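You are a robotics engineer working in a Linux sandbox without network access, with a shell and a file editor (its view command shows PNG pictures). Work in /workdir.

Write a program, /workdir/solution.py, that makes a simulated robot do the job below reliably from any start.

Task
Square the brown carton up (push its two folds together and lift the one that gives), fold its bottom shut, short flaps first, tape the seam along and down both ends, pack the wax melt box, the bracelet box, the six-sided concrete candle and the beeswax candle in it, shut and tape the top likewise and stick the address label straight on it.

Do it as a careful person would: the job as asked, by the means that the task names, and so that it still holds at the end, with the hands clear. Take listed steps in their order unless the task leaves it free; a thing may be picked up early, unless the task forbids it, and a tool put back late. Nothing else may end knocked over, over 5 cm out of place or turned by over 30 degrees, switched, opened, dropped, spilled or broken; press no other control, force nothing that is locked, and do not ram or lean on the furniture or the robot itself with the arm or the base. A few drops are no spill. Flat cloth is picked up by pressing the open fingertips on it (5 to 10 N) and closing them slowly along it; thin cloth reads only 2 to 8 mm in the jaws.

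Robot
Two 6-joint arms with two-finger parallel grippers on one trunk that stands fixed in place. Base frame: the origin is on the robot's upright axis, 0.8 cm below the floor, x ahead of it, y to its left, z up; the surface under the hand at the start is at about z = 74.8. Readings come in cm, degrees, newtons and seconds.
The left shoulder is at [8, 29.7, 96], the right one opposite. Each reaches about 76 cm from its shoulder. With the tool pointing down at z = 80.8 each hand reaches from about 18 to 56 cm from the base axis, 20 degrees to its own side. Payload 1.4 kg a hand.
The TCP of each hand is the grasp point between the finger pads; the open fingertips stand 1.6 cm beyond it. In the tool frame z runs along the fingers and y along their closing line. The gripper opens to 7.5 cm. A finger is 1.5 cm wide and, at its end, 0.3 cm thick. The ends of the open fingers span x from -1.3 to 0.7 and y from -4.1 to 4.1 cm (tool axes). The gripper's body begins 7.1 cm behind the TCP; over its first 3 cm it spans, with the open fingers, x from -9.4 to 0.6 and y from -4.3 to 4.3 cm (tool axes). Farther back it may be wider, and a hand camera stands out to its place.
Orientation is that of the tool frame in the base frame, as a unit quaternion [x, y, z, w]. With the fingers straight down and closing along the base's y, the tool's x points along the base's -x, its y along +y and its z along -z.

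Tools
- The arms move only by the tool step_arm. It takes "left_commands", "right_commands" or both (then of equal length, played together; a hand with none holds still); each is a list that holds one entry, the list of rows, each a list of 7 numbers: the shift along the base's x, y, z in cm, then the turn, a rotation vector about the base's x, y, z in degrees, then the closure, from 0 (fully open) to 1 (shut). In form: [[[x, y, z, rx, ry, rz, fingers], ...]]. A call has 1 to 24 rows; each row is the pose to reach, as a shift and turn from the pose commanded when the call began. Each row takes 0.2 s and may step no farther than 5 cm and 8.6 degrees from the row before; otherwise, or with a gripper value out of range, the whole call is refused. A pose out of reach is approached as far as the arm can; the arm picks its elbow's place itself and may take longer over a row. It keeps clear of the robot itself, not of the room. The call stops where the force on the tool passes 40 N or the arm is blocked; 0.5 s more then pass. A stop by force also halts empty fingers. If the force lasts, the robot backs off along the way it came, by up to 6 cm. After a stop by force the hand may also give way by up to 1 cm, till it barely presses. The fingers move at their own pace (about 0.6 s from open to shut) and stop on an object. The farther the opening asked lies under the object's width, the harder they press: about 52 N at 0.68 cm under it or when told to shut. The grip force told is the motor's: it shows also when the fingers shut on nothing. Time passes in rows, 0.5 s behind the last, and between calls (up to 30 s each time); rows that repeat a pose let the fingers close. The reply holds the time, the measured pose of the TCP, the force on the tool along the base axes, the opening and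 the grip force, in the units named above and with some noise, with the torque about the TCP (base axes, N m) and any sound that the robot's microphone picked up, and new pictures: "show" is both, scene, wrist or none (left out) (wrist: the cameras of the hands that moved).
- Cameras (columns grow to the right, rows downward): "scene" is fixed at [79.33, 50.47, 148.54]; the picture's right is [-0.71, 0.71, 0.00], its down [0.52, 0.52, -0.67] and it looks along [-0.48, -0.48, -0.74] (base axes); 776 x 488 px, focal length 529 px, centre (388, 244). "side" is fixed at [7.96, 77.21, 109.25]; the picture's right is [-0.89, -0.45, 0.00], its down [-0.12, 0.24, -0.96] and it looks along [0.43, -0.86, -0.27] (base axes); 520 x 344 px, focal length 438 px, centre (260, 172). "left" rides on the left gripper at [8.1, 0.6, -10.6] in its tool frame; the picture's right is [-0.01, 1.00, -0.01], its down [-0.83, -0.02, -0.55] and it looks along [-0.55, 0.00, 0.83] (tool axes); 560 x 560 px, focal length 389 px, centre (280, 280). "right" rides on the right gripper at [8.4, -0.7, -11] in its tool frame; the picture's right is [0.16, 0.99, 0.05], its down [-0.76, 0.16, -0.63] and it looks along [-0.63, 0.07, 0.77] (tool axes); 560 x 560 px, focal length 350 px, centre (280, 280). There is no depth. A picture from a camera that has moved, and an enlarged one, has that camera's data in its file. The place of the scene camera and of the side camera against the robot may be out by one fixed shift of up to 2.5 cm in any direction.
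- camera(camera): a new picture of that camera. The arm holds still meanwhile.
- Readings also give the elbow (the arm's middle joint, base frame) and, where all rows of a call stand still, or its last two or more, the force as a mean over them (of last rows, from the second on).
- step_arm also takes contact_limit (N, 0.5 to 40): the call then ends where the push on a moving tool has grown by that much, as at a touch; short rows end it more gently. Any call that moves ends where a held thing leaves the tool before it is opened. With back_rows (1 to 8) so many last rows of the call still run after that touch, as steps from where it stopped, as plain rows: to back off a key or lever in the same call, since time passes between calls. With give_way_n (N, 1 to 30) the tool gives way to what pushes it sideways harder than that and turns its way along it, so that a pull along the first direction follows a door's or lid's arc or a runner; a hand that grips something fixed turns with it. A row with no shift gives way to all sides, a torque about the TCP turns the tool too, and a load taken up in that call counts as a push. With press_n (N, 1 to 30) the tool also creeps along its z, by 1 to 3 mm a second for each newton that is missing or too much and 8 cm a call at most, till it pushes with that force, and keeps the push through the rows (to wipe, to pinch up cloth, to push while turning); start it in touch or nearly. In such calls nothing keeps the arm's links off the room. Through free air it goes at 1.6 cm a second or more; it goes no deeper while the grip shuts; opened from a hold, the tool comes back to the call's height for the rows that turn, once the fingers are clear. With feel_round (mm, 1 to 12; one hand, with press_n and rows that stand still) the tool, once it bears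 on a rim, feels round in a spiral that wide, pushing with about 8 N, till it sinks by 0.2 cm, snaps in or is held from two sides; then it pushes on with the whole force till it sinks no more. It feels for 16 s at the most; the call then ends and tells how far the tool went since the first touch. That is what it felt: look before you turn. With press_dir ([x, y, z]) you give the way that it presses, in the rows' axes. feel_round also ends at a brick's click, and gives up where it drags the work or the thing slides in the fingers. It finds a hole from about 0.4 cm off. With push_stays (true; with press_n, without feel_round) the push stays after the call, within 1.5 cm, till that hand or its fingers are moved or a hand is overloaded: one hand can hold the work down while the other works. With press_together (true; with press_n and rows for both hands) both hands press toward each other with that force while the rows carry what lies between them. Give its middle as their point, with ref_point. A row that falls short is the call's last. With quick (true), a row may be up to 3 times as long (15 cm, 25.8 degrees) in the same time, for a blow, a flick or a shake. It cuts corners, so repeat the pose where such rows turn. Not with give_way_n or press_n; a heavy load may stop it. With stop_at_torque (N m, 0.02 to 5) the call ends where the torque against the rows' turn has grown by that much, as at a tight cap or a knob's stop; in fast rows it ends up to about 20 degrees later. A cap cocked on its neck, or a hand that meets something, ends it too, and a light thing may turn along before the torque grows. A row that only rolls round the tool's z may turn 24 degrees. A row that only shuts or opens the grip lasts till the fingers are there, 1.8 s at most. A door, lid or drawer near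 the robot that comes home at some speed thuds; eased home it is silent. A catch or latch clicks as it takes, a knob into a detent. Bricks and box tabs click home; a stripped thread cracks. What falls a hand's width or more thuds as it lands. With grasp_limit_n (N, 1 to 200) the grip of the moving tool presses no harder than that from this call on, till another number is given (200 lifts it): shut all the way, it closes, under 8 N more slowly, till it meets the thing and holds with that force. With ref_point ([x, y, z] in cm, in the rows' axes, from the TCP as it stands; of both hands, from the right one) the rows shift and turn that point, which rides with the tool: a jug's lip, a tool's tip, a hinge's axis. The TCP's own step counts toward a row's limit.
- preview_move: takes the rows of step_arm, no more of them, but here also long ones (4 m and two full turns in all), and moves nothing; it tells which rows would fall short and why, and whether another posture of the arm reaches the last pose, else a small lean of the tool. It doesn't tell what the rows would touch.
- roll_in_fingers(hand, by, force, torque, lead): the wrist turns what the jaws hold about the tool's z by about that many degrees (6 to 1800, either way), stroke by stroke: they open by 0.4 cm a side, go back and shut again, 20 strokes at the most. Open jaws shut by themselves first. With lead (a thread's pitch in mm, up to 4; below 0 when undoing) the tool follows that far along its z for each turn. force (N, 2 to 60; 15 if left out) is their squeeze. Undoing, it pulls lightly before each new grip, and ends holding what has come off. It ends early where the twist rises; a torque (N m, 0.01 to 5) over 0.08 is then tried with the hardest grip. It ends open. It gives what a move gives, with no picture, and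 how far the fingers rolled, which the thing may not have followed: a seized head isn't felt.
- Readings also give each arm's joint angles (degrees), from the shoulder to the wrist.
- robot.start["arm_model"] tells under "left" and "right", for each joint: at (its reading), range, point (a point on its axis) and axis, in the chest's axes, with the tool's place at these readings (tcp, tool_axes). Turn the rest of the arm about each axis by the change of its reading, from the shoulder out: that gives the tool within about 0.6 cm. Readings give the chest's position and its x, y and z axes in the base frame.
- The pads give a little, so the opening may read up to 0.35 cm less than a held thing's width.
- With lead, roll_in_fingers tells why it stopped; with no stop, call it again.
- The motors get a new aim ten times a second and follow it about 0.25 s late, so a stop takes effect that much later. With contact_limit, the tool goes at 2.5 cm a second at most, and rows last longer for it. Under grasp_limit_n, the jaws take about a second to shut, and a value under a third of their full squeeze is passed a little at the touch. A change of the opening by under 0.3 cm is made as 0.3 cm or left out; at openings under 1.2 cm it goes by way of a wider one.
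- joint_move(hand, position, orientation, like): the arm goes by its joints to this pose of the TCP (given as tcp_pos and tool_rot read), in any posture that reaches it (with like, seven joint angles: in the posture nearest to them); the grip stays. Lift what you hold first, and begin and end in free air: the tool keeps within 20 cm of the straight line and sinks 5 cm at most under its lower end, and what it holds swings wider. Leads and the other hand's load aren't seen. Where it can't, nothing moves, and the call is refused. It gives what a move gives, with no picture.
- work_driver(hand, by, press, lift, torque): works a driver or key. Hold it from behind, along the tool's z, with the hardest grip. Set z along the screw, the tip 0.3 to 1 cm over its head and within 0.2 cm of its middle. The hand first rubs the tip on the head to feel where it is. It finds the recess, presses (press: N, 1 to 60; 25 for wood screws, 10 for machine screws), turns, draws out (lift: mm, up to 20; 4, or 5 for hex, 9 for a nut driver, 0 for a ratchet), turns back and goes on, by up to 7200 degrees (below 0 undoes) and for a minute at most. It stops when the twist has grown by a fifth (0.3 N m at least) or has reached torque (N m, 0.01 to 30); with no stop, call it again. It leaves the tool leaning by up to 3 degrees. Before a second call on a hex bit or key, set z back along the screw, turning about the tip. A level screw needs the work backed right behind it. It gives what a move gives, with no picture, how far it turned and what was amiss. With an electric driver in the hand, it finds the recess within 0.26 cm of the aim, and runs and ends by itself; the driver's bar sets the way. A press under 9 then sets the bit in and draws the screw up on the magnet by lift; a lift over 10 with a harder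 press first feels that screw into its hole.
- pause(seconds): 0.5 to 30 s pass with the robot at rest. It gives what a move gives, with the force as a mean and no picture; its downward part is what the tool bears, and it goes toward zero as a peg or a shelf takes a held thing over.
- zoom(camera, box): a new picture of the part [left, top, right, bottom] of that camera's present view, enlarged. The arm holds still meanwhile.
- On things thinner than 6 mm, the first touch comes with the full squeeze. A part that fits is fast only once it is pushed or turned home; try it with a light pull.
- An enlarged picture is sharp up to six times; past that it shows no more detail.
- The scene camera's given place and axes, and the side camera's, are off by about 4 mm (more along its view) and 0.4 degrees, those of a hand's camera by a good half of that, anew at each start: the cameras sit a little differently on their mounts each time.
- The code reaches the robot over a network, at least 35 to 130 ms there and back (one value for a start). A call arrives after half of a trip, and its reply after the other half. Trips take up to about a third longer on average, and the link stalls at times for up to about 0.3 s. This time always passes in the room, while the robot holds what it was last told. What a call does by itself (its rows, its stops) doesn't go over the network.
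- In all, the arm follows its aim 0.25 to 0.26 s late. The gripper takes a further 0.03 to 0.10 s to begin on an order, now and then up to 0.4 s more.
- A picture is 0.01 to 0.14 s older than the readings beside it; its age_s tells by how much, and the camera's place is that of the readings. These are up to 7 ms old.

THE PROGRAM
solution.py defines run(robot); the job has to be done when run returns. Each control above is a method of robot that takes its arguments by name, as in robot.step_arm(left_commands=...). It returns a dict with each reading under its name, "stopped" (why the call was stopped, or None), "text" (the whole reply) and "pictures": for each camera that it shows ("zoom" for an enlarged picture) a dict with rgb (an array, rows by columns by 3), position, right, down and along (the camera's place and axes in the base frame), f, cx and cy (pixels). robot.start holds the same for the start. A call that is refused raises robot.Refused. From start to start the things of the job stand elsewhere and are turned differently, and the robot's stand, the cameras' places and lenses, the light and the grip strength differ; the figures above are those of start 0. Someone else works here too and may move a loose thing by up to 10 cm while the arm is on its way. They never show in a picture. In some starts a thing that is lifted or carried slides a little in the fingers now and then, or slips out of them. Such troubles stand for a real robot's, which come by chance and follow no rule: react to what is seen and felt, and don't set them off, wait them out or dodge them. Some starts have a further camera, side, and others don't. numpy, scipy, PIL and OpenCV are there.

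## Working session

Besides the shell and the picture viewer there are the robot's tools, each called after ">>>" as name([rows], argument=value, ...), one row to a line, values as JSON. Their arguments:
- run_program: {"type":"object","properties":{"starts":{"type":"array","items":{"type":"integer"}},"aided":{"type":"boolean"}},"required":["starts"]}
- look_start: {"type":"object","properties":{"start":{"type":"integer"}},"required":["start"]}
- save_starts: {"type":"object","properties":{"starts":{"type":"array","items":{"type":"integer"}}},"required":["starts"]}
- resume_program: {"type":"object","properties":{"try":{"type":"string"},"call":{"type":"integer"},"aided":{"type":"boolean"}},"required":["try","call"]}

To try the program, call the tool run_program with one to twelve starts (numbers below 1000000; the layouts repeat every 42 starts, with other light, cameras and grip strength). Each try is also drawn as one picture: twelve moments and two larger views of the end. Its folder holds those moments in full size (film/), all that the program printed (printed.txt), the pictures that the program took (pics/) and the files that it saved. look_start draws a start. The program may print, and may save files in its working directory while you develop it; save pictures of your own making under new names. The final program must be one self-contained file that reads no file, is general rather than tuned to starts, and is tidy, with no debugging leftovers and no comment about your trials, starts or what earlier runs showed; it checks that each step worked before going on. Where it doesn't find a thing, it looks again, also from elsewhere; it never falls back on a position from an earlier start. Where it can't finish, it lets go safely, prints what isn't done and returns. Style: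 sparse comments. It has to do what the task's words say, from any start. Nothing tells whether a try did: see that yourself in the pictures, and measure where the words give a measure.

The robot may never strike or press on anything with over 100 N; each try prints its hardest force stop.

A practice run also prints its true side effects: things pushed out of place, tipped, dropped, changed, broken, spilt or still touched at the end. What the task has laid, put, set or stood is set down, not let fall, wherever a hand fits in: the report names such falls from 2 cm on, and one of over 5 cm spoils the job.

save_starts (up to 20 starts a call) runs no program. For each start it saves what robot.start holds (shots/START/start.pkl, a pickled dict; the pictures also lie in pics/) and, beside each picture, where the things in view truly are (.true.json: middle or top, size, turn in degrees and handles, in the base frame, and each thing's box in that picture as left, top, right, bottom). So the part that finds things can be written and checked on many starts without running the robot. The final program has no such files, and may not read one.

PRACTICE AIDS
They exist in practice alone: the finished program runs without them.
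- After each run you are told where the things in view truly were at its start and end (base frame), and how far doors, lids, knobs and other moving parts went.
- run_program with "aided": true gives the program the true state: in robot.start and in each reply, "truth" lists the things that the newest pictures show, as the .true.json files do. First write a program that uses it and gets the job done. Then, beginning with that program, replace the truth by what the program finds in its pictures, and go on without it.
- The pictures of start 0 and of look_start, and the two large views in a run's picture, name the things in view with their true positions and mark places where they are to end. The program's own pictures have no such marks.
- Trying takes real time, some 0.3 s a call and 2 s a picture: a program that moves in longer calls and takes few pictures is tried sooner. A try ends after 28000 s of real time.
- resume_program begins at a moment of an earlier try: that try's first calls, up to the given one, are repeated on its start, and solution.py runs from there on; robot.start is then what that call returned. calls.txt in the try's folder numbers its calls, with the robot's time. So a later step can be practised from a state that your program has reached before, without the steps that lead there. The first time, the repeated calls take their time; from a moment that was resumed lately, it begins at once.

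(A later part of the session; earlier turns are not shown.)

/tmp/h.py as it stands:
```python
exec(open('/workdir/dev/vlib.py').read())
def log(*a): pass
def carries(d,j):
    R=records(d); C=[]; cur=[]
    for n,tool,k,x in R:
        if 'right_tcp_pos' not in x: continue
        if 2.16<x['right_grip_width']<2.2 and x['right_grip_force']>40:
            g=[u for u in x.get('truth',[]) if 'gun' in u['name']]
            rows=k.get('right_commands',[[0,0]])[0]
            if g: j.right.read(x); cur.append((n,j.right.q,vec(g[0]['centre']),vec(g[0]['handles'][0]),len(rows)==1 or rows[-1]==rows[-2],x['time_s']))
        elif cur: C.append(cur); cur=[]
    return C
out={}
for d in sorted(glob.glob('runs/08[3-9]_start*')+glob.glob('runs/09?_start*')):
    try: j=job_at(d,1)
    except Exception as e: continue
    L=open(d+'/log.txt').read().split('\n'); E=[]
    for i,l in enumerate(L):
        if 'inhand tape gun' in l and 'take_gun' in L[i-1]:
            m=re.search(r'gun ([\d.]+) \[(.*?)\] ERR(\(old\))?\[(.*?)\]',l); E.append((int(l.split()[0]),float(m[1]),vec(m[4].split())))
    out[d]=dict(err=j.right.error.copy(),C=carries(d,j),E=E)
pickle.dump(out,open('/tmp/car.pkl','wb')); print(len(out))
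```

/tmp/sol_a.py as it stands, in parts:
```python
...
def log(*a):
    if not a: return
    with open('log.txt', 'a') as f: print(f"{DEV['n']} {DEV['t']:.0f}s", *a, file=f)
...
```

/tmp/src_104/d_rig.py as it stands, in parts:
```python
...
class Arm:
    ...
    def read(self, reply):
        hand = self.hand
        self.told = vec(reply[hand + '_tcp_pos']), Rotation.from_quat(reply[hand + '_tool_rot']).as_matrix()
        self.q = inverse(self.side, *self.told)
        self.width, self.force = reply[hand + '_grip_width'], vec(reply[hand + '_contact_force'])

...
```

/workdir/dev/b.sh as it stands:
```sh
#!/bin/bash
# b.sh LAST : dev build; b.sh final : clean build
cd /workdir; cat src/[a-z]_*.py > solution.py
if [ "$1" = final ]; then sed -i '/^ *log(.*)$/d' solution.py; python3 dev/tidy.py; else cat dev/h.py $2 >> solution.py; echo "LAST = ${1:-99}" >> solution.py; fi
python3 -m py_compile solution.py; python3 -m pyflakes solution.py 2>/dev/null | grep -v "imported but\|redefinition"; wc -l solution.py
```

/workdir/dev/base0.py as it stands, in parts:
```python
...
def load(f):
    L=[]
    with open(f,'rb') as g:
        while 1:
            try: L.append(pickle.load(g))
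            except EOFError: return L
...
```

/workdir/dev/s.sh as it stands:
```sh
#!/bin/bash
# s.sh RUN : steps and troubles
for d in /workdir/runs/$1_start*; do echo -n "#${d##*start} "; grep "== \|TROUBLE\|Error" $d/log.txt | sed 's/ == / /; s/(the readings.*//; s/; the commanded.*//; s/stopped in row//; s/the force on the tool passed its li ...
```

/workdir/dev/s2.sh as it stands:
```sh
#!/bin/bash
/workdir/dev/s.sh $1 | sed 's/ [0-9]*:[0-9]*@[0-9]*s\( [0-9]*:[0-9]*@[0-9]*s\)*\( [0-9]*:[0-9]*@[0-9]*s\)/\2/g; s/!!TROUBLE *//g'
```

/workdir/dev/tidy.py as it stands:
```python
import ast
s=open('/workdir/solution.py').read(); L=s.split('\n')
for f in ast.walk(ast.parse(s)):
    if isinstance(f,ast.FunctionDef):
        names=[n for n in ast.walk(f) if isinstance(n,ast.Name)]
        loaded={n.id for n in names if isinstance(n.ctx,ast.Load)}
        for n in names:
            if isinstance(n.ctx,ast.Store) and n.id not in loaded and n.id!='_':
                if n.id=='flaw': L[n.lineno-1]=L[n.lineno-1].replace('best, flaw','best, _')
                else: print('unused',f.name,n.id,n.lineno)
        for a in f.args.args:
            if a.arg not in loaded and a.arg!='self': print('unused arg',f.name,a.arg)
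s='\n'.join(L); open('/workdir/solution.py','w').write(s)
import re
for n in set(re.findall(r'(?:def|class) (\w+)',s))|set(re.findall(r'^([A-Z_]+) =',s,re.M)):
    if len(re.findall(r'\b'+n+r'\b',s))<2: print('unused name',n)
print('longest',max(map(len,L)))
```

View /tmp/o.png

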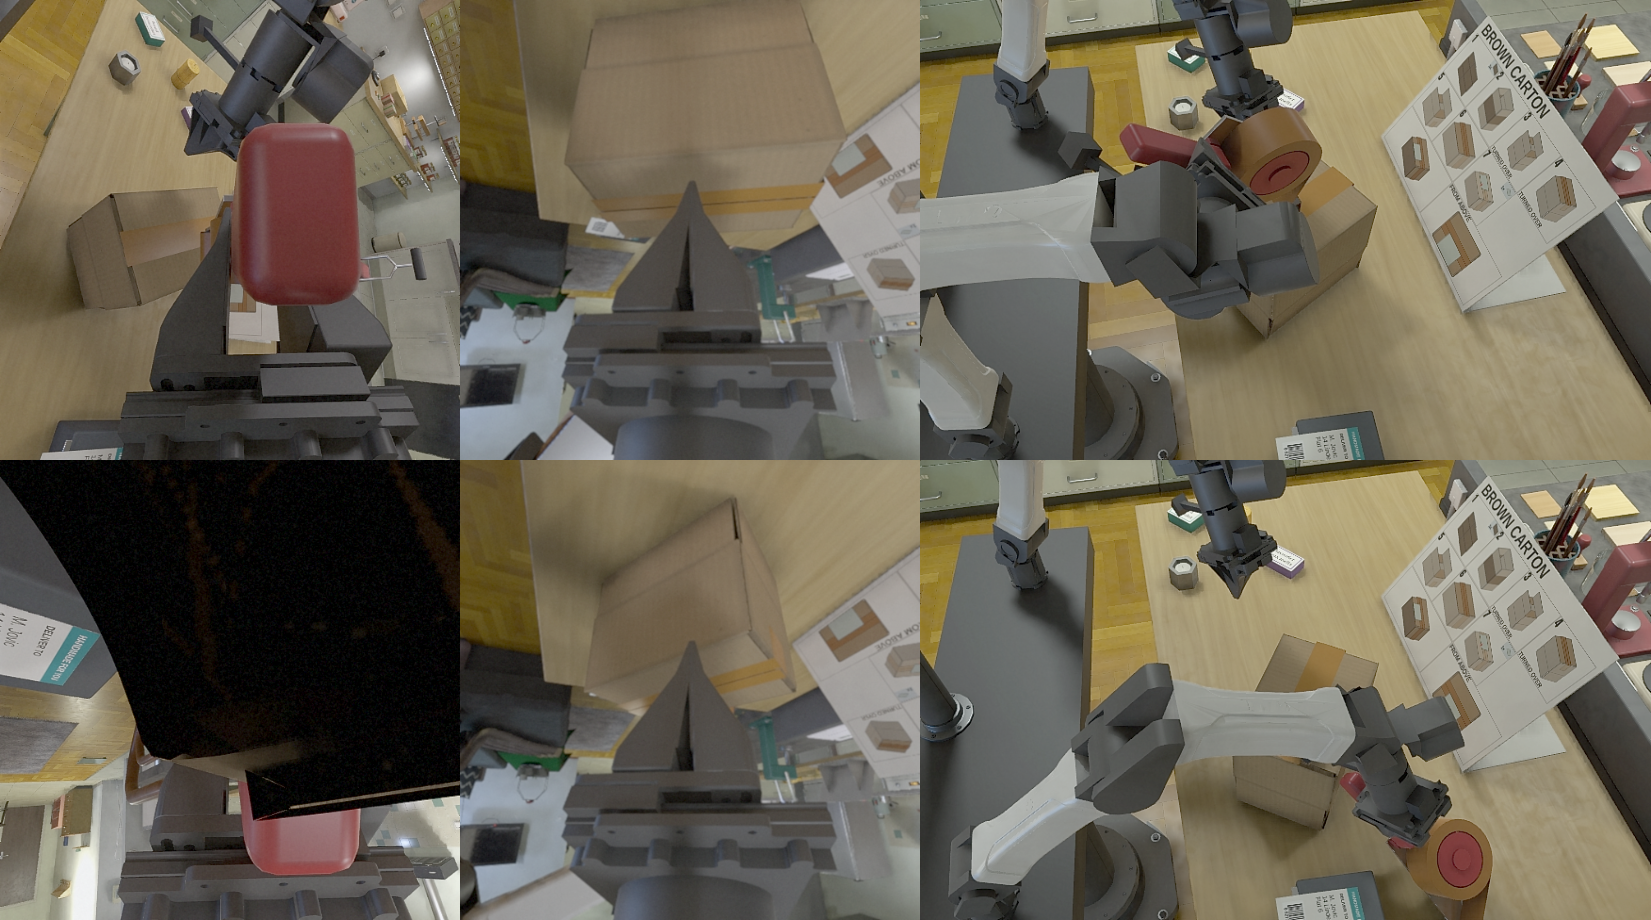

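```bash
cd /workdir && cat > /tmp/snap.py <<'E'
import glob,pickle,re,sys,collections
def records(d):
    L=[]
    with open(d+'/rec.pkl','rb') as g:
        while 1:
            try: L.append(pickle.load(g))
            except EOFError: return L
C=collections.Counter()
for d in sorted(sum((glob.glob(f'/workdir/runs/{r}_*') for r in sys.argv[1:]),[])):
    try: R={x[0]:x for x in records(d)}; lines=open(d+'/log.txt').read().splitlines()
    except Exception: continue
    out=[]
    for l in lines:
        m=re.match(r'(\d+) \d+s +stretch \[(\w+), (\w+), (\w+)\]',l)
        if m:
            n=int(m[1]); s=[k-n for k in range(n-8,n+10) if k in R and 'snap' in str(R[k][3].get('heard',''))]
            out.append((''.join(g[0] for g in m.groups()[1:]),s)); C[tuple(s)]+=1
    print(d[-12:],out)
print(C)
E
python3 /tmp/snap.py 09? 100 101 102 103 104 | tail -80; cat dev/tp.py
```

```text
090_start127 [('TTT', [2]), ('TTT', [0, 1, 2])]
090_start128 [('TTT', [2]), ('TTT', [1, 2])]
090_start129 [('TTT', [2]), ('TTT', [0, 1, 2])]
090_start130 [('FTT', [2]), ('TTT', [2]), ('FTF', [1, 2]), ('TTT', [0, 2])]
090_start131 [('TTT', [2]), ('TTT', [0, 2])]
090_start132 [('TTT', [2]), ('TTT', [0, 2])]
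090_start133 [('TTT', [2]), ('TTT', [0, 1, 2])]
090_start134 [('TTT', [2]), ('TTT', [0, 2])]
090_start135 [('TTT', [2])]
090_start136 [('TTT', [2]), ('TTT', [0, 2])]
090_start137 [('TTF', [2]), ('TTT', [2]), ('TTT', [0, 2])]
091_start121 [('TTT', [2]), ('TTT', [1, 2])]
091_start122 [('TTT', [2]), ('TTT', [0, 2])]
091_start124 [('TTT', [2]), ('TFT', [0, 2]), ('TTT', [0, 2])]
091_start135 [('TTT', [2]), ('TTT', [0, 2])]
091_start138 [('TTT', [2]), ('TTT', [0, 2])]
091_start139 [('TTT', [2]), ('TTT', [0, 2])]
091_start140 []
091_start141 [('TTT', [2]), ('TTT', [0, 2])]
091_start142 [('TTT', [2]), ('TTT', [0, 2])]
091_start143 [('TTT', [2]), ('TTT', [0, 2])]
091_start144 [('TTT', [2]), ('TTT', [0, 2])]
091_start145 [('TTT', [2]), ('TTT', [0, 1, 2])]
092_start125 [('FTT', [2]), ('TTT', [2]), ('TTT', [0, 2])]
092_start140 [('TTT', [2]), ('TTT', [0, 2])]
092_start147 [('TTT', [2]), ('TTT', [0, 2])]
092_start148 [('TTT', [2]), ('TTF', [1, 2]), ('TTT', [0, 2])]
092_start149 [('TTT', [2]), ('TTT', [0, 1, 2])]
092_start150 [('TTT', [2]), ('TTT', [0, 2])]
092_start152 [('TTT', [2]), ('TTT', [0, 1, 2])]
092_start153 [('FFF', []), ('FFT', [2]), ('TTF', [-5, 2]), ('TTT', [2]), ('TTT', [0, 2])]
092_start154 [('TTT', [2]), ('TTT', [0, 2])]
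092_start155 [('TTT', [2])]
092_start156 [('FFF', [])]
092_start157 [('TTT', [2]), ('TTT', [0, 2])]
093_start156 [('TTT', [2])]
094_start153 [('TTT', [2])]
096_start164 [('TTT', [2]), ('TFT', [0, 2]), ('TTT', [0, 2])]
097_start164 [('TFT', [0, 2]), ('TFT', [0, 2]), ('TFT', [0, 2]), ('TFT', [0, 2])]
098_start164 [('TTT', [0, 2])]
099_start153 [('TTF', [2]), ('FTT', [2]), ('TFT', [2]), ('FTT', [2]), ('FTT', [2]), ('FFF', [])]
099_start155 [('TTT', [2]), ('TTT', [0, 1, 2])]
099_start171 [('TTT', [2]), ('TTT', [0, 2])]
099_start172 [('TTT', [2]), ('TTT', [0, 2])]
099_start173 [('TTT', [2]), ('TTT', [0, 1, 2])]
099_start174 [('TTT', [2]), ('TTT', [0, 2])]
099_start175 [('TTT', [2]), ('TTT', [0, 2])]
099_start176 [('TTT', [2]), ('TTT', [1, 2])]
099_start177 [('TTT', [2]), ('TTT', [0, 2])]
099_start178 [('TTT', [2]), ('TTT', [0, 1, 2])]
099_start179 []
099_start180 [('TTT', [2]), ('TTT', [0, 2])]
100_start179 [('TTT', [2])]
101_start179 []
102_start179 [('TTT', [2])]
103_start153 [('TTT', [2]), ('TTT', [0, 2])]
103_start181 [('TTT', [2]), ('TTT', [0, 1, 2])]
103_start182 [('TTT', [2]), ('TTT', [0, 2])]
103_start183 [('TTT', [2]), ('TTT', [0, 2])]
103_start184 [('TTT', [2]), ('TTT', [0, 2])]
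103_start185 [('TTT', [2]), ('TTT', [2])]
103_start186 [('TTT', [2]), ('TTT', [0, 1, 2])]
103_start187 [('TTT', [2]), ('TTT', [0, 2])]
103_start188 [('TTT', [2]), ('TTT', [0, 2])]
103_start189 [('TTT', [2]), ('TTT', [0, 2])]
103_start190 [('TTT', [2]), ('TTT', [0, 2])]
103_start191 [('TTT', [2]), ('TTT', [0, 2])]
104_start192 [('TTT', [2]), ('TTT', [0, 2])]
104_start193 [('TTT', [2]), ('TTT', [0, 1, 2])]
104_start194 [('TTT', [2]), ('TTT', [0, 1, 2])]
104_start195 [('TTT', [2]), ('TTT', [0, 2])]
104_start196 [('TTT', [2]), ('TTT', [0, 2])]
104_start197 [('TTT', [2]), ('TTT', [0, 2])]
104_start198 [('TTT', [2]), ('TTT', [0, 1, 2])]
104_start199 [('TTT', [2]), ('TTT', [0, 2])]
104_start200 [('TTT', [2]), ('TTT', [0, 1, 2])]
104_start201 [('TTT', [2]), ('TTT', [0, 2])]
104_start202 [('TTT', [2]), ('TTT', [0, 2])]
104_start203 [('TTT', [2]), ('TTT', [0, 2])]
Counter({(2,): 83, (0, 2): 54, (0, 1, 2): 15, (1, 2): 6, (): 3, (-5, 2): 1})
"""tp.py RUN START [PASSES]: compact listing of tape passes"""
import re,sys,numpy as np
d=f'/workdir/runs/{sys.argv[1]}_start{sys.argv[2]}'; P=[]; h=''
for l in open(d+'/log.txt'):
    if ' roll:' in l: h=('r'*l.count('rip')+'S'*l.count('snap')); w=re.search(r'w(\d\.\d+)',l)[1]; g=re.search(r'gap(\S+)',l)
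    if ' seam ' in l or (' inhand ' in l and 'gun' in l and len(sys.argv)>4): print(l.strip()[:110])
    if ' roller ' in l:
        n=[float(a) for a in re.findall(r'-?\d+\.?\d*',l.split('roller')[1])]
        n[5]+=5.05*np.sin(np.radians(n[9]-90))/np.cos(np.radians(n[7]))
        if n[0]>13.5 and n[2]>2: P.append([l.split()[0]])
        P[-1].append((n,h,w,g[1] if g else ''))
for p in P[:int(sys.argv[3]) if len(sys.argv)>3 else 9]:
    print('pass at',p[0]); a=np.array([r[0] for r in p[1:]])[3:]
    for name,v in (('x',a[:,4]),('z',a[:,6]),('true',a[:,5]),('read',a[:,1]),('lean',a[:,9]-90),('shift',a[:,14])): print(f'{name:6}',''.join('%6.1f'%b for b in v))
    for k in (1,3): print('      ',''.join('%6s'%r[k] for r in p[4:]))
```

```bash
cd /workdir && dev/b.sh 8
```

```text
2584 solution.py
```

>>> run_program(starts=[205], aided=true)

```text
start 205: the program ran to its end; ended at 935 s after 476 calls; force stops 0; side effects: none; picture: runs/108_start205/film.png
truly, at the start (base frame, cm): brown carton middle [40.6, 17.0, 74.3], turned -68.0 degrees; wax melt box middle [55.2, 40.1, 75.3], turned -46.0 degrees; brown carton inside top [36.2, 15.2, 81.9], turned -68.0 degrees; bracelet box middle [62.7, 21.3, 75.5], turned -123.0 degrees; six-sided concrete candle middle [34.0, 37.9, 76.3], turned -145.0 degrees; beeswax candle middle [58.6, 55.0, 78.0], turned 22.0 degrees; address label middle [48.4, -36.8, 81.6], turned -90.0 degrees; brown carton back bottom flap middle [37.8, -0.3, 75.2], turned to 0.0 degrees (shut 90.0, open 0.0); brown carton right bottom flap middle [39.3, -3.0, 74.5], turned to -0.0 degrees (shut 90.0, open 0.0); brown carton front bottom flap middle [32.2, 13.6, 74.3], turned to 0.0 degrees (shut 90.0, open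 0.0); brown carton left bottom flap middle [31.4, 16.5, 74.9], turned to 0.0 degrees (shut 90.0, open 0.0); brown carton back wall middle [46.3, 3.1, 75.2], turned to 178.0 degrees (shut 90.0, open 0.0); brown carton right wall middle [47.4, 0.3, 74.5], turned to 2.0 degrees (shut 90.0, open 0.0); brown carton left wall middle [39.5, 19.8, 74.9], turned to 2.0 degrees (shut 90.0, open 0.0); brown carton left top flap middle [47.6, 23.1, 74.9], turned to 0.0 degrees (shut 90.0, open 0.0); brown carton front top flap middle [49.1, 20.5, 74.3], turned to 0.0 degrees (shut 90.0, open 0.0)
truly, at the end (base frame, cm): brown carton middle [42.6, 7.4, 79.6], turned 7.0 degrees; wax melt box middle [55.2, 40.1, 75.3], turned -46.0 degrees; brown carton inside top [43.5, -0.2, 74.9], turned 7.0 degrees; bracelet box middle [35.6, 57.2, 75.5], turned -46.0 degrees; six-sided concrete candle middle [34.0, 37.9, 76.3], turned -145.0 degrees; beeswax candle middle [47.5, 49.5, 78.0], turned 25.0 degrees; address label middle [48.4, -36.8, 81.6], turned -90.0 degrees; brown carton front top flap middle [42.6, 7.4, 88.7], turned to 0.6 degrees (shut 90.0, open 0.0); brown carton back top flap middle [44.5, -7.4, 88.7], turned to 6.0 degrees (shut 90.0, open 0.0); brown carton left top flap middle [33.0, -1.5, 88.3], turned to 1.2 degrees (shut 90.0, open 0.0); brown carton back wall middle [44.6, -7.8, 79.6], turned to 90.5 degrees (shut 90.0, open 0.0); brown carton left wall middle [33.0, -1.5, 79.6], turned to 89.5 degrees (shut 90.0, open 0.0); brown carton right top flap middle [54.2, 1.1, 88.3], turned to -0.0 degrees (shut 90.0, open 0.0); brown carton front bottom flap middle [43.0, 3.6, 74.3], turned to 90.6 degrees (shut 90.0, open 0.0); brown carton back bottom flap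 middle [44.1, -4.0, 74.3], turned to 90.3 degrees (shut 90.0, open 0.0); brown carton left bottom flap middle [36.7, -1.0, 74.9], turned to 94.1 degrees (shut 90.0, open 0.0)
truly, parts that move: brown carton back bottom flap turns from 90 (shut) to 0 (open) degrees: 0 at the start, -12.8 to 91 on the way, 90.3 at the end; brown carton right bottom flap turns from 90 (shut) to 0 (open) degrees: -0 at the start, -0 to 154.7 on the way, 93.4 at the end; brown carton front bottom flap turns from 90 (shut) to 0 (open) degrees: 0 at the start, -8.3 to 90.9 on the way, 90.6 at the end; brown carton left bottom flap turns from 90 (shut) to 0 (open) degrees: 0 at the start, 0 to 155.4 on the way, 94.1 at the end; brown carton back wall turns from 90 (shut) to 0 (open) degrees: 178 at the start, 46.9 to 178 on the way, 90.5 at the end; brown carton right wall turns from 90 (shut) to 0 (open) degrees: 2 at the start, 2 to 133.1 on the way, 89.5 at the end; brown carton left wall turns from 90 (shut) to 0 (open) degrees: 2 at the start, 2 to 133.1 on the way, 89.5 at the end; brown carton left top flap turns from 90 (shut) to 0 (open) degrees: 0 at the start, 0 to 1.6 on the way, 1.2 at the end
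cpu 88 s, 347 MB
```

```bash
cd /workdir && dev/s2.sh 108; python3 /tmp/snap.py 108; python3 dev/tp.py 108 205 5 v; grep -n "def roller_state" -A16 dev/h.py; grep "calibrated\|stretch\|strip" runs/108_start205/log.txt | cut -c1-150
```

```text
#205 7:256@517s [301 602s the tape did not run off in one piece] [375 736s the tape did not run off in one piece] 8:456@878s 
108_start205 [('TFT', [2]), ('TTT', [2])]
Counter({(2,): 2})
90 164s inhand tape gun 0.65 [-0.2 -0.3 -0.2  0.1  0.6 -1. ] ERR[-0.3 -0.1 -0. ] -31
251 507s inhand tape gun 0.63 [-0.1 -0.3 -0.  -0.1 -0.2 -1.4] ERR[-0.2 -0.1  0.2] -33
255 515s inhand tape gun 0.48 [ 0.  -0.5 -0.  -0.1 -0.2 -3.6] ERR[-0.4 -0.3 -0.5] -30
257 517s seam 0.7 [0.28 0.41 0.  ]
271 537s inhand tape gun 0.5 [ 0.   0.1  0.  -0.1  0.2  1.6] ERR[-0.2 -0.4 -0.2] -32
298 596s inhand tape gun 0.61 [-0.2  0.1  0.1  0.1 -0.8  1.6] ERR[-0.3 -0.1  0.2] -35
326 637s inhand tape gun 0.63 [-0.2 -0.2 -0.1 -0.1 -0.3 -1. ] ERR[-0.2 -0.1  0.2] -34
330 645s inhand tape gun 0.44 [-0.1 -0.4  0.  -0.   1.6 -2.4] ERR[-0.2 -0.3 -0.3] -38
331 645s seam 0.48 [ 0.55 -0.07  0.  ]
345 668s inhand tape gun 0.29 [-0.1 -0.  -0.2 -0.1 -5.7  1.2] ERR[-0.  -0.7  0.1] -37
345 668s inhand tape gun 0.27 [-0.  -0.2 -0.  -0.   0.6 -0.4] ERR[-0.3 -0.4 -0.3] -37
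372 730s inhand tape gun 0.55 [ 0.2 -0.  -0.1  0.1  1.5 -0.3] ERR[-0.6 -0.1 -0. ] -35
401 775s inhand tape gun 0.64 [-0.2 -0.2 -0.  -0.1 -0.1 -1. ] ERR[-0.2 -0.2  0.2] -36
405 784s inhand tape gun 0.46 [-0.1 -0.4  0.  -0.2 -0.3 -2.7] ERR[-0.3 -0.4 -0.3] -35
406 784s seam 0.44 [ 0.52 -0.23  0.  ]
420 806s inhand tape gun 0.41 [0.1 0.  0.1 0.1 0.1 0.8] ERR[-0.3 -0.2 -0.3] -37
447 864s inhand tape gun 0.58 [-0.1  0.1 -0.   0.   0.9 -0.5] ERR[-0.3 -0.   0. ] -38
pass at 258
x        12.7  12.4  11.9  11.3   9.8   8.2   7.4   7.5   7.3   7.2   7.9   4.4   0.8  -3.0  -6.4  -9.9  -9.9 -13.5 -14.2 -13.3 -11.0  -8.0  -6.6  -4.6  -3.5  -4.4  -7.5
z        -4.9  -3.7  -1.3   0.4   1.2   1.1   1.1   2.1   1.9   1.9   0.8   0.8   0.9   0.9   0.8   0.8   0.6  -2.4  -1.5  -1.1   0.5   0.7   0.6   0.8   0.7   0.9   0.5
true      0.1  -0.5  -0.5   0.1   0.3  -0.0   0.0  -0.9  -0.2   0.1   0.4  -0.6  -0.1  -0.4  -0.5  -0.4  -0.2   0.4   0.5   0.6  -0.5  -0.1   0.6   0.5   0.7   0.8  -0.2
read      1.2   0.1  -0.1   0.4   0.6   0.1   0.2  -0.8   0.2   0.4   0.6   0.0   0.6   0.4   0.4   0.4   0.7   0.4   0.2   0.2  -0.6  -0.1   0.7   0.6   0.9   2.6   0.4
lean      0.0  -1.0  -1.0   1.0   2.0   3.0   2.0   0.0   0.0   1.0   1.0   2.0   2.0   2.0   1.0   1.0   0.0  -1.0  -2.0  -1.0  -4.0  -5.0  -4.0  -5.0  -3.0   0.0   0.0
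shift    -0.3  -0.2   0.1  -0.4  -0.9  -1.3  -1.1  -0.4  -0.3  -0.2  -0.4  -0.8  -0.9  -0.9  -0.6  -0.2  -0.1  -0.1   0.0   0.2   0.8   1.1   1.0   0.8   0.5  -0.8  -0.8
                  r     r     r           r                                   r     r     r     r     r                                         r           r     r     r
                                  2.5   0.7  -0.9   0.2  -0.2  -0.3  -0.9   2.0  -0.3   0.2   2.6                                             2.5   0.5  -1.8  -1.6   1.5
pass at 332
x        12.5  12.5  12.2  11.2   9.5   8.3   8.0   7.3   7.5   7.4   8.2   4.6   1.0  -3.0  -5.9  -9.1  -9.4 -11.6 -13.5 -12.8 -12.1 -12.1 -12.2 -12.1 -12.2 -12.7 -15.3
z        -4.8  -3.6  -1.4   0.5   0.9   0.9   1.0   1.9   1.6   1.4   0.9   0.9   0.9   0.8   0.9   0.9   0.7   0.1  -1.2  -1.0  -0.4  -2.6  -5.1  -5.5  -5.6  -5.6  -6.4
true      1.1   1.1   0.5   1.2   1.3   0.8   0.9  -0.1   0.7   1.0   1.7   1.7   1.6   1.1   0.7   0.9   0.6   2.1   1.6   1.2   1.5   2.4   2.5   2.5   2.5   2.7   2.9
read      0.4  -0.0  -0.7  -0.0   0.1  -0.5  -0.6  -1.4  -0.6  -0.2   0.5   0.7   0.3  -0.1  -0.4  -0.2   0.1   0.3  -0.4  -0.6  -0.3  -0.1  -0.2  -0.3  -0.2  -0.0  -0.1
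lean      0.0   0.0  -2.0  -1.0   1.0   1.0   2.0   0.0   0.0   0.0   1.0   4.0   4.0   3.0   1.0   1.0   0.0   1.0  -3.0  -2.0  -2.0  -2.0  -2.0  -2.0  -2.0  -1.0  -1.0
shift    -0.2  -0.2   0.2  -0.4  -1.0  -1.2  -0.9  -0.1   0.2   0.3  -0.1  -1.3  -1.5  -1.3  -0.8  -0.4  -0.1  -0.4  -0.2   0.1   0.3   0.3   0.4   0.5   0.6   0.6   0.6
                        r     r           r                                              rS     r     r                             r                       S            
                                  2.3   0.9   0.4   1.0   0.5   0.3  -0.3   1.7   0.4   0.9   2.9                                                         2.3   1.0      
pass at 407
x        12.8  12.3  12.3  11.2   9.5   8.9   8.1   7.8   7.9   7.7   8.2   4.7   1.9  -2.4  -5.6  -9.3  -9.4 -11.4 -14.0 -12.6 -12.1 -12.2 -12.3 -12.3 -12.3 -12.7 -16.1
z        -4.7  -3.7  -1.8   0.5   0.9   0.8   0.9   1.6   2.3   2.4   1.0   0.8   0.9   0.8   0.9   0.9   0.7   0.3  -1.4  -0.5  -0.6  -2.9  -5.5  -5.4  -5.5  -5.4  -6.1
true      0.4   0.3  -0.6   1.2   0.4   0.2  -0.1   0.0   0.3   0.6   1.4  -0.1  -0.5  -0.2  -0.1   0.2   0.1   1.3   1.0   0.3   0.6   1.6   1.9   2.6   2.4   2.7   2.6
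read     -0.4  -0.6  -1.6  -0.3  -1.0  -1.4  -1.7  -1.3  -0.9  -0.8   0.0  -0.9  -1.2  -0.8  -0.6  -0.2  -0.2  -0.1  -0.8  -1.2  -1.3  -1.1  -0.7  -0.7  -0.8  -0.6  -0.8
lean     -1.0  -1.0   0.0   3.0   3.0   3.0  -1.0   0.0  -1.0  -2.0   0.0   0.0   1.0   1.0   0.0   1.0   0.0  -1.0  -3.0  -5.0  -4.0  -4.0  -3.0  -1.0  -2.0  -1.0  -1.0
shift    -0.3  -0.4   0.1  -0.6  -0.9  -1.0  -0.4  -0.1   0.0   0.1  -0.3  -0.9  -0.6  -0.5  -0.2  -0.2  -0.1  -0.5  -0.5  -0.2   0.2   0.4   0.4   0.4   0.5   0.4   0.5
                  r     r                 r     r                             r     r    rr     r     r                             r     r                 S            
                                  2.1   1.0   0.1   0.4   0.4  -0.1  -1.0   2.4   1.3   0.8   2.4                                                         2.4   1.1      
24:def roller_state(j, grasp):
25-    if not DEV['truth']: return ()
26-    x = j.carton.x; S = spin(x[3]); o = x[:3] + (rim_height(x) + BOARD) * Z; G = j.right.pose()[1] @ grasp.R.T
27-    g = DEV['truth']['red tape gun']; hv = vec(g['handles'][0]) - g['centre']; p = 191 - np.degrees(np.arctan2(hv[2], -np.hypot(*hv[:2])))
28-    true = g['centre'] + spin(g['yaw']) @ turn(p * Y) @ turn(90 * X) @ ROLLER
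29-    c = DEV['truth']['brown carton']; yaw = x[3] + wrap(c['yaw'] - x[3], 180); T = spin(yaw); w = vec(c['centre'])
30-    oc = w - np.sign((w - x[:3]) @ S[:, 1]) * 7.675 * T[:, 1] + (TALL / 2 + BOARD) * Z
31-    return ((j.right.point(PAD + (ROLLER - grasp.point) @ grasp.R) - o) @ S).round(1), round(-np.degrees(np.arcsin(G[2, 0]))), 'true', ((true - oc) @ T).round(1), round(p), round(g['yaw'] - yaw), g['tilt'], 'f', push_estimate(j.right, PAD + (ROLLER - grasp.point) @ grasp.R, x[3])
32-def push_estimate(arm, by, yaw):
33-    nudged = arm.q + np.degrees(1e-4) * np.eye(6); J = (arm.point(by, nudged) - arm.point(by)) * 1e4
34-    tq = (inverse(arm.side, *arm.order[:2]) - arm.q) * JOINT_STIFFNESS
35-    if arm.weight: m = arm.load.mean(0); tq -= (arm.point(m, nudged) - arm.point(m))[:, 2] * 1e4 * arm.weight
36-    w = 1 / vec(150, 150, 150, 15, 15, 15)
37-    return (np.linalg.lstsq(J * w[:, None], tq * w, rcond=None)[0] @ spin(yaw)).round().astype(int)
38-class Recorder:
39-    def __init__(s, robot): s.r, s.start, s.Refused = robot, robot.start, robot.Refused
40-    def __getattr__(s, tool):
41 66s calibrated [ 40.35  16.81  73.85 -67.62   2.1 ] 12 3.719273078193442 [1.  1.4 1.3 1.4 1.5 0.8 0.8 0.6 1.3 0.8 1.6 1.3]
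41 66s calibrated [ 40.33  16.85  73.85 -67.88   2.1 ] 13 4.089947072965032 [1.1 1.4 1.9 1.4 1.6 0.8 0.9 0.5 1.4 0.7 1.3 1.1 0.9]
264 528s stretch [True] riprip
282 561s stretch [True, True] ripripripriprip
289 575s stretch [True, True, np.False_] rip
307 610s strip 0.7932042382170258 [ 0.16 -0.2   0.  ] -0.004187166611750115
338 660s stretch [True] rip
356 692s stretch [True, False] snap, ripriprip
363 706s stretch [True, False, True] rip
381 743s strip 0.7449554367201425 [ 0.09 -0.11  0.  ] -0.043234779028921366
413 798s stretch [True] riprip
431 831s stretch [True, True] ripriprip, ripriprip
438 845s stretch [True, True, True] riprip
455 876s strip 0.75274064171123 [ 0.1  -0.22  0.  ] 0.2571507403822011
```

```bash
cd /workdir && awk '$1>=279 && $1<=297' runs/108_start205/log.txt | cut -c1-215; echo; awk '$1>=356 && $1<=364' runs/108_start205/log.txt | cut -c1-215
```

```text
279 555s   roll:1989 R[ 35.2 -11.3 107.9] F[6 0 4] w2.18 m20 gap0.2 C[45.1, 3.4, 87.0] y-147 t91 w90/90 B98,96,91,90 T-,-,3,- rip
279 555s roller [-4.1  0.4  0.1] 42 true [-3.  -0.6  0.9] 38 1 92 f [-5 -2 -5] [-1.5 -0.9 -0.6]
280 558s   roll:1989 R[ 31.1 -13.6 106.5] F[5 0 4] w2.18 m20 gap2.6 C[45.1, 3.4, 87.0] y-147 t91 w90/90 B98,96,91,90 T-,-,3,- rip
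280 558s roller [-7.4  0.4 -0. ] 36 true [-6.4 -0.6  0.8] 33 0 91 f [-6 -2 -4] [-1.5 -0.6 -0.7]
281 560s   roll:1989 R[ 27.2 -15.8 105.4] F[4 1 5] w2.18 m11  C[45.1, 3.4, 87.0] y-147 t91 w90/90 B98,96,91,90 T-,-,3,- rip
281 560s roller [-10.9   0.4  -0. ] 32 true [-9.9 -0.5  0.8] 28 0 91 f [-2  1 -8] [-1.5 -0.2 -0.7]
282 561s   roll:1989 R[ 27.  -15.6 105.2] F[ 3 -4  4] w2.18 m16  C[45.1, 3.4, 87.0] y-147 t91 w90/90 B98,96,91,90 T-,-,4,- 
282 561s roller [-10.7   0.7  -0. ] 31 true [-9.9 -0.2  0.6] 28 0 90 f [ 0  0 -7] [-1.5 -0.1 -0.7]
282 561s stretch [True, True] ripripripriprip
283 566s   run_tape:2013 L[46.3  0.7 91.5] F[-2  0 25] w0.00 m31  C[45.4, 2.9, 87.0] y-147 t91 w90/90 B97,96,91,90 T-,-,0,- 
284 568s   roll:1989 R[ 25.2 -16.9 104. ] F[-1  1 -3] w2.18 m8  C[45.5, 2.7, 87.0] y-147 t91 w90/90 B97,96,91,90 T-,-,-1,- 
284 568s roller [-14.2   0.4  -2.6] 37 true [-13.5   0.5  -2.4] 34 -1 89 f [ 1  2 -3] [-1.5 -0.1 -0.7]
285 569s   roll:1989 R[ 24.1 -17.8 104. ] F[ 1  2 -3] w2.18 m1  C[45.5, 2.7, 87.0] y-147 t91 w90/90 B97,96,91,90 T-,-,-1,- 
285 569s roller [-14.9   0.2  -1.8] 34 true [-14.2   0.7  -1.5] 31 0 88 f [1 3 0] [-1.5  0.  -0.7]
286 570s   roll:1989 R[ 24.3 -17.6 103.5] F[ 0  0 -1] w2.18 m5  C[45.5, 2.7, 87.0] y-147 t91 w90/90 B97,96,91,90 T-,-,-1,- 
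286 570s roller [-14.    0.2  -1.6] 31 true [-13.3   0.7  -1.1] 28 0 89 f [ 4  4 -2] [-1.5  0.2 -0.7]
287 572s   roll:1989 R[ 25.6 -17.3 103.4] F[ 0 -1 -2] w2.18 m11  C[45.5, 2.7, 87.0] y-147 t91 w90/90 B97,96,91,90 T-,-,-1,- 
287 572s roller [-11.3  -0.6   0.1] 24 true [-11.   -0.1   0.5] 22 -1 86 f [ 3  2 -1] [ 0.3  0.8 -0.7]
288 573s   roll:1989 R[ 27.  -15.8 101.9] F[ 3 -4 -1] w2.18 m10  C[45.5, 2.7, 87.0] y-147 t91 w90/90 B97,96,91,90 T-,-,-1,- 
288 573s roller [-8.5 -0.1  0. ] 19 true [-8.   0.4  0.7] 16 -1 85 f [ 1  1 -3] [ 2.6  1.1 -0.7]
289 575s   roll:1989 R[ 27.3 -15.1 100.4] F[ 2 -4  0] w2.18 m11 gap2.5 C[45.5, 2.7, 87.0] y-147 t91 w90/90 B97,96,91,90 T-,-,-1,- rip
289 575s roller [-7.1  0.7 -0.2] 15 true [-6.6  1.   0.6] 12 0 86 f [ 3  2 -7] [ 3.7  1.  -0.7]
289 575s stretch [True, True, np.False_] rip
290 578s   roll:1989 R[ 30.4 -13.2 103.5] F[-3  0 -2] w2.18 m17 gap0.5 C[45.5, 2.7, 87.0] y-147 t91 w90/90 B97,96,91,90 T-,-,-2,- 
290 578s roller [-5.2  0.6  0.1] 25 true [-4.6  1.   0.8] 22 0 85 f [-1 -1 -4] [ 1.2  0.8 -0.7]
291 580s   roll:1989 R[ 32.8 -11.6 106. ] F[-10  -6   0] w2.18 m23 gap-1.8 C[45.4, 2.8, 87.0] y-147 t91 w90/90 B97,96,91,90 T-,-,-0,- rip
291 580s roller [-4.2  0.9  0.2] 34 true [-3.5  1.   0.7] 31 1 87 f [ 4  2 -9] [ 1.2  0.5 -0.7]
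292 582s   roll:1989 R[ 33.6 -10.5 108. ] F[-17 -13   6] w2.18 m20 gap-1.6 C[45.0, 3.5, 87.0] y-147 t90 w90/90 B97,96,91,90 T-,-,4,- rip
292 582s roller [-5.4  2.6  0. ] 43 true [-4.4  0.8  0.9] 39 2 90 f [  7   2 -15] [ 1.2 -0.8 -0.7]
293 583s   roll:1989 R[ 30.6 -14.4 106.6] F[4 0 6] w2.18 m10 gap1.5 C[45.7, 2.5, 87.0] y-147 t91 w90/90 B97,96,91,90 T-,-,-3,- rip
293 583s roller [-8.6  0.4 -0.3] 38 true [-7.5 -0.2  0.5] 34 -1 90 f [-6 -2 -6] [ 1.2 -0.8 -0.7]
294 586s   run_tape:2024 L[42.7  6.8 98. ] F[ 6 -3  1] w0.00 m28  C[45.4, 2.9, 87.0] y-147 t91 w90/90 B97,96,91,90 T-,-,0,- 
296 596s   put:1308 R[ 63.  -28.2  80. ] F[ 9  2 -6] w2.18 m11  C[45.8, 3.6, 87.0] y-142 t90 w-/90 B97,96,91,90 T-,-,-,6 snap

356 692s   roll:1989 R[ 29.7 -16.3 105.2] F[ 3 -3  3] w2.18 m6  C[46.1, 3.2, 87.0] y-142 t90 w90/90 B97,96,91,90 T-,-,-3,- 
356 692s roller [-10.2   0.1   0.1] 31 true [-9.4  0.6  0.7] 28 0 90 f [ 0  0 -7] [-1.1 -0.1 -0.7]
356 692s stretch [True, False] snap, ripriprip
357 697s   run_tape:2013 L[46.8  1.5 91.6] F[-1  0 26] w0.00 m32  C[46.5, 2.7, 86.9] y-142 t91 w90/90 B97,96,91,90 T-,-,-7,- 
358 699s   roll:1989 R[ 28.3 -17.4 105.1] F[ 1 -1  3] w2.18 m0  C[46.7, 2.5, 86.9] y-142 t91 w90/90 B97,96,91,90 T-,-,-10,- 
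358 699s roller [-12.3   0.3  -0.5] 33 true [-11.6   2.    0.1] 29 1 91 f [ 0  0 -5] [-1.1 -0.4 -0.7]
359 700s   roll:1989 R[ 26.5 -18.8 103.3] F[ 5 -2 -4] w2.18 m-3  C[46.7, 2.5, 86.9] y-142 t91 w90/90 B97,96,91,90 T-,-,-10,- 
359 700s roller [-14.1  -0.4  -1.6] 31 true [-13.5   1.9  -1.2] 28 0 87 f [-4  0  4] [-1.1 -0.2 -0.7]
360 701s   roll:1989 R[ 27.2 -18.7 103.3] F[-2  1 -4] w2.18 m-2  C[46.7, 2.5, 86.9] y-142 t91 w90/90 B97,96,91,90 T-,-,-10,- 
360 701s roller [-13.5  -0.6  -1.5] 30 true [-12.8   1.4  -1. ] 27 0 88 f [2 2 0] [-1.1  0.1 -0.7]
361 703s   roll:1989 R[ 27.5 -18.1 103.4] F[-1 -9  1] w2.18 m5  C[46.7, 2.5, 86.9] y-142 t91 w90/90 B97,96,91,90 T-,-,-10,- rip
361 703s roller [-12.3  -0.3  -0.9] 28 true [-12.1   1.7  -0.4] 26 0 88 f [ 8  2 -3] [-0.5  0.3 -0.7]
362 704s   roll:1989 R[ 27.7 -17.8 101.2] F[-3 -6 -1] w2.18 m11  C[47.0, 2.3, 86.8] y-140 t90 w90/90 B97,96,91,90 T-,-,-12,- 
362 704s roller [-12.1  -0.1  -3.2] 28 true [-12.1   2.6  -2.6] 26 -2 88 f [ 9  2 -3] [-0.3  0.3 -0.7]
363 706s   roll:1989 R[ 27.6 -17.9  98.7] F[-3 -3 -2] w2.18 m11  C[47.0, 2.3, 86.8] y-140 t90 w90/90 B97,96,91,90 T-,-,-12,- 
363 706s roller [-12.1  -0.2  -5.6] 28 true [-12.2   2.7  -5.1] 26 -2 88 f [ 9  2 -3] [-0.3  0.4 -0.7]
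363 706s stretch [True, False, True] rip
364 709s   roll:1989 R[ 30.  -16.  101.6] F[-10  -2  -8] w2.18 m17  C[47.0, 2.2, 86.8] y-140 t90 w90/90 B97,96,91,90 T-,-,-13,- 
364 709s roller [-12.   -0.3  -5.6] 40 true [-12.1   2.7  -5.5] 39 -2 88 f [ 9  2 -3] [-0.3  0.5 -0.7]
```

```bash
cd /workdir && for s in 192 197; do python3 dev/tp.py 104 $s 1; done; n=$(grep -m1 "stretch \[True, True\]" runs/104_start192/log.txt | cut -d' ' -f1); awk -v n=$n '$1>=n && $1<=n+9' runs/104_start192/log.txt | cut -c1-215; grep -n "def push_left_flap" -A10 src/g_carton.py
```

```text
284 592s seam 0.66 [-0.09  0.34  0.  ]
576 1186s seam 0.52 [-0.1   0.09  0.  ]
pass at 285
x        12.4  12.4  12.2  11.5   9.6   8.0   7.7   7.6   7.5   7.8   8.4   4.9   1.2  -2.6  -5.9  -9.0  -8.9 -10.2 -13.0 -12.4 -12.2 -12.3 -12.3 -12.2 -12.3 -12.7 -16.5
z        -5.1  -3.3  -1.9   0.2   1.2   0.8   0.8   1.9   1.5   1.6   0.8   0.8   0.8   0.8   0.8   0.7   0.8   0.8  -1.1  -1.4  -1.9  -4.1  -6.3  -6.0  -5.7  -5.5  -6.5
true      0.3  -0.3  -0.6   0.8   0.4   0.2   0.4  -1.2  -0.6  -0.3   0.2  -0.2   0.3  -0.0   0.1  -0.3  -0.3   0.5   0.1  -0.1  -0.1   0.1  -0.0   0.4   0.4   0.5   0.3
read      0.7  -0.2  -0.3   0.9   0.5   0.2   0.3  -1.1  -0.0   0.2   0.6   0.4   0.6   0.3   0.4   0.3   0.5   0.4   0.1  -0.1   0.0   0.1  -0.0   0.3   0.4   0.4   0.3
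lean      1.0   0.0  -1.0   2.0   3.0   4.0   3.0   0.0   0.0   0.0   1.0   2.0   3.0   3.0   2.0   1.0   0.0   1.0   0.0  -2.0  -2.0  -3.0  -3.0  -2.0  -2.0  -1.0  -2.0
shift    -0.2   0.1   0.4  -0.4  -1.0  -1.4  -1.3  -0.4  -0.1  -0.0  -0.2  -0.9  -1.1  -1.1  -0.8  -0.4  -0.2  -0.2  -0.1   0.1   0.3   0.4   0.7   0.7   0.7   0.6   0.6
                  r     r     r           r                                   r     r     r     r     r           r                 r     r     r           S            
                                        1.5   0.2   1.3   0.9   0.9   0.5   1.7  -0.2   0.2   2.3                                                         2.3   0.9      
223 474s seam 0.58 [0.06 0.22 0.  ]
519 1068s seam 0.7 [-0.19  0.32  0.  ]
pass at 224
x        12.2  12.1  11.9  11.1   9.0   7.9   7.3   7.1   7.2   7.2   7.8   4.5   0.6  -3.2  -6.4  -9.7  -9.7 -10.8 -13.6 -13.3 -12.6 -12.5 -12.5 -12.4 -12.5 -12.6 -17.0
z        -4.5  -3.3  -1.4   0.4   1.2   1.0   1.0   2.0   1.8   1.8   0.9   1.0   1.0   1.0   1.0   0.9   0.8   0.9  -1.0  -1.5  -1.6  -3.8  -6.0  -5.6  -5.6  -5.3  -6.4
true      0.1  -0.5  -0.6   0.4   0.8   0.1   0.2  -0.8  -0.3  -0.3   0.1   0.1   0.4   0.3   0.3   0.2   0.5   0.7   0.6   0.3   0.6   0.7   0.6   1.4   1.9   1.8   2.3
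read      0.5  -0.3  -0.3   0.4   0.7  -0.0  -0.1  -0.8   0.0   0.1   0.3   0.1   0.5   0.2   0.2   0.2   0.5   0.2   0.1  -0.3  -0.1  -0.1  -0.0   0.0   0.2   0.2   0.3
lean      0.0  -1.0  -2.0   0.0   2.0   2.0   2.0   0.0   0.0   0.0   0.0   1.0   2.0   2.0   1.0   0.0   0.0  -1.0  -1.0  -3.0  -3.0  -3.0  -4.0  -3.0  -3.0  -3.0  -3.0
shift    -0.2   0.2   0.5  -0.1  -0.9  -1.2  -1.1  -0.4  -0.3  -0.2  -0.3  -1.0  -1.2  -1.1  -0.8  -0.4  -0.2  -0.2  -0.1   0.2   0.4   0.6   0.8   0.9   0.9   0.9   0.8
                  r     r     r           r                                   r     r     r     r     r                             r     r     r           S            
                                  2.8   1.3  -0.1   0.9   0.5   0.5   0.1   2.1   0.1   0.5   2.5                                                         1.8   0.5      
309 637s   roll:1975 R[ 28.3 -14.4 105.9] F[ 2 -3  3] w2.18 m17  C[45.0, 3.7, 87.0] y-147 t90 w90/90 B97,97,91,91 T-,-,3,- 
309 637s roller [-9.7  0.5  0.7] 31 true [-8.9 -0.3  0.8] 30 0 90 f [ 2  1 -9] [-0.5 -0.2 -0.1]
309 637s stretch [True, True] ripripripriprip
310 641s   run_tape:1999 L[46.5  1.4 91.7] F[-5  3 24] w0.00 m31  C[45.3, 3.4, 87.0] y-147 t91 w90/90 B97,97,91,91 T-,-,1,- rip
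311 643s   roll:1975 R[ 27.3 -15.2 105.9] F[ 5 -1  2] w2.18 m11  C[45.4, 3.2, 87.0] y-147 t91 w90/90 B97,97,91,91 T-,-,-0,- rip
311 643s roller [-10.9   0.4   0.8] 31 true [-10.2   0.4   0.8] 30 0 91 f [-5 -2 -2] [-0.5 -0.2 -0.1]
312 644s   roll:1975 R[ 25.6 -16.3 105.1] F[ 5 -2 -3] w2.18 m6  C[45.4, 3.2, 87.0] y-147 t91 w90/90 B97,97,91,91 T-,-,-1,- 
312 644s roller [-13.5   0.1  -0.6] 33 true [-13.    0.1  -1.1] 33 -1 90 f [-2  0  1] [-0.5 -0.1 -0.1]
313 645s   roll:1975 R[ 25.5 -16.4 104.1] F[1 2 0] w2.18 m10  C[45.4, 3.2, 87.0] y-147 t91 w90/90 B97,96,91,91 T-,-,-1,- 
313 645s roller [-13.1  -0.1  -1. ] 31 true [-12.4   0.1  -1.4] 30 -1 88 f [ 5  4 -3] [-0.5  0.1 -0.1]
314 647s   roll:1975 R[ 25.9 -15.9 103.7] F[-3 -4 -1] w2.18 m8  C[45.4, 3.2, 87.0] y-147 t91 w90/90 B97,96,91,91 T-,-,-1,- rip
314 647s roller [-12.4   0.   -1.2] 30 true [-12.2   0.1  -1.9] 31 -1 88 f [ 9  3 -3] [-0.5  0.3 -0.1]
315 649s   roll:1975 R[ 25.6 -16.  101.4] F[-3 -3  0] w2.18 m7  C[45.4, 3.2, 87.0] y-147 t91 w90/90 B97,96,91,91 T-,-,-1,- rip
315 649s roller [-12.5   0.1  -3.2] 29 true [-12.3   0.4  -4.1] 31 -1 87 f [13  4 -5] [-0.6  0.4 -0.1]
316 650s   roll:1975 R[ 25.5 -16.1  99. ] F[-1 -6 -4] w2.18 m8  C[45.4, 3.1, 87.0] y-147 t91 w90/90 B97,96,91,91 T-,-,-1,- rip
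316 650s roller [-12.5  -0.   -5.5] 29 true [-12.3   0.3  -6.3] 30 -2 87 f [ 8  3 -2] [-0.6  0.7 -0.1]
316 650s stretch [True, True, True] ripriprip
317 653s   roll:1975 R[ 27.9 -14.2 102.2] F[-12   0  -8] w2.18 m14  C[45.4, 3.1, 87.0] y-147 t91 w90/90 B97,96,91,91 T-,-,-1,- 
317 653s roller [-12.    0.3  -4.9] 39 true [-12.2   0.6  -6. ] 42 -2 88 f [ 9  2 -3] [-0.6  0.7 -0.1]
318 655s   roll:1975 R[ 30.2 -12.6 104.3] F[-13  -2  -7] w2.18 m20 gap2.3 C[45.4, 3.1, 87.0] y-147 t91 w90/90 B97,96,91,91 T-,-,-1,- snap
318 655s roller [-11.9   0.4  -4.8] 49 true [-12.3   0.7  -5.7] 52 -2 88 f [ 9  3 -4] [-0.6  0.7 -0.1]
77:def push_left_flap(rim, y, z, down=0., tilt=78., x=-1.5, ahead=0., roll=0.):
78-    """The left fingers, nearly level and across the carton."""
79-    return Aim(vec(x, y, rim + z), leaning(tilt, -90, -90) @ spin(roll), 1, vec(ahead, 0, -down))
80-
81-
82-def back_wall(rim, out, up=0.):
83-    """The left fingertips keep the carton from sliding their way."""
84-    return Aim(vec(-3.5, SHORT / 2 + .5 + out, rim - 1.5 + up), leaning(65, -90, -90), .1)
85-
86-
87-def push_right_flap(rim, y, z, down=0.):
```

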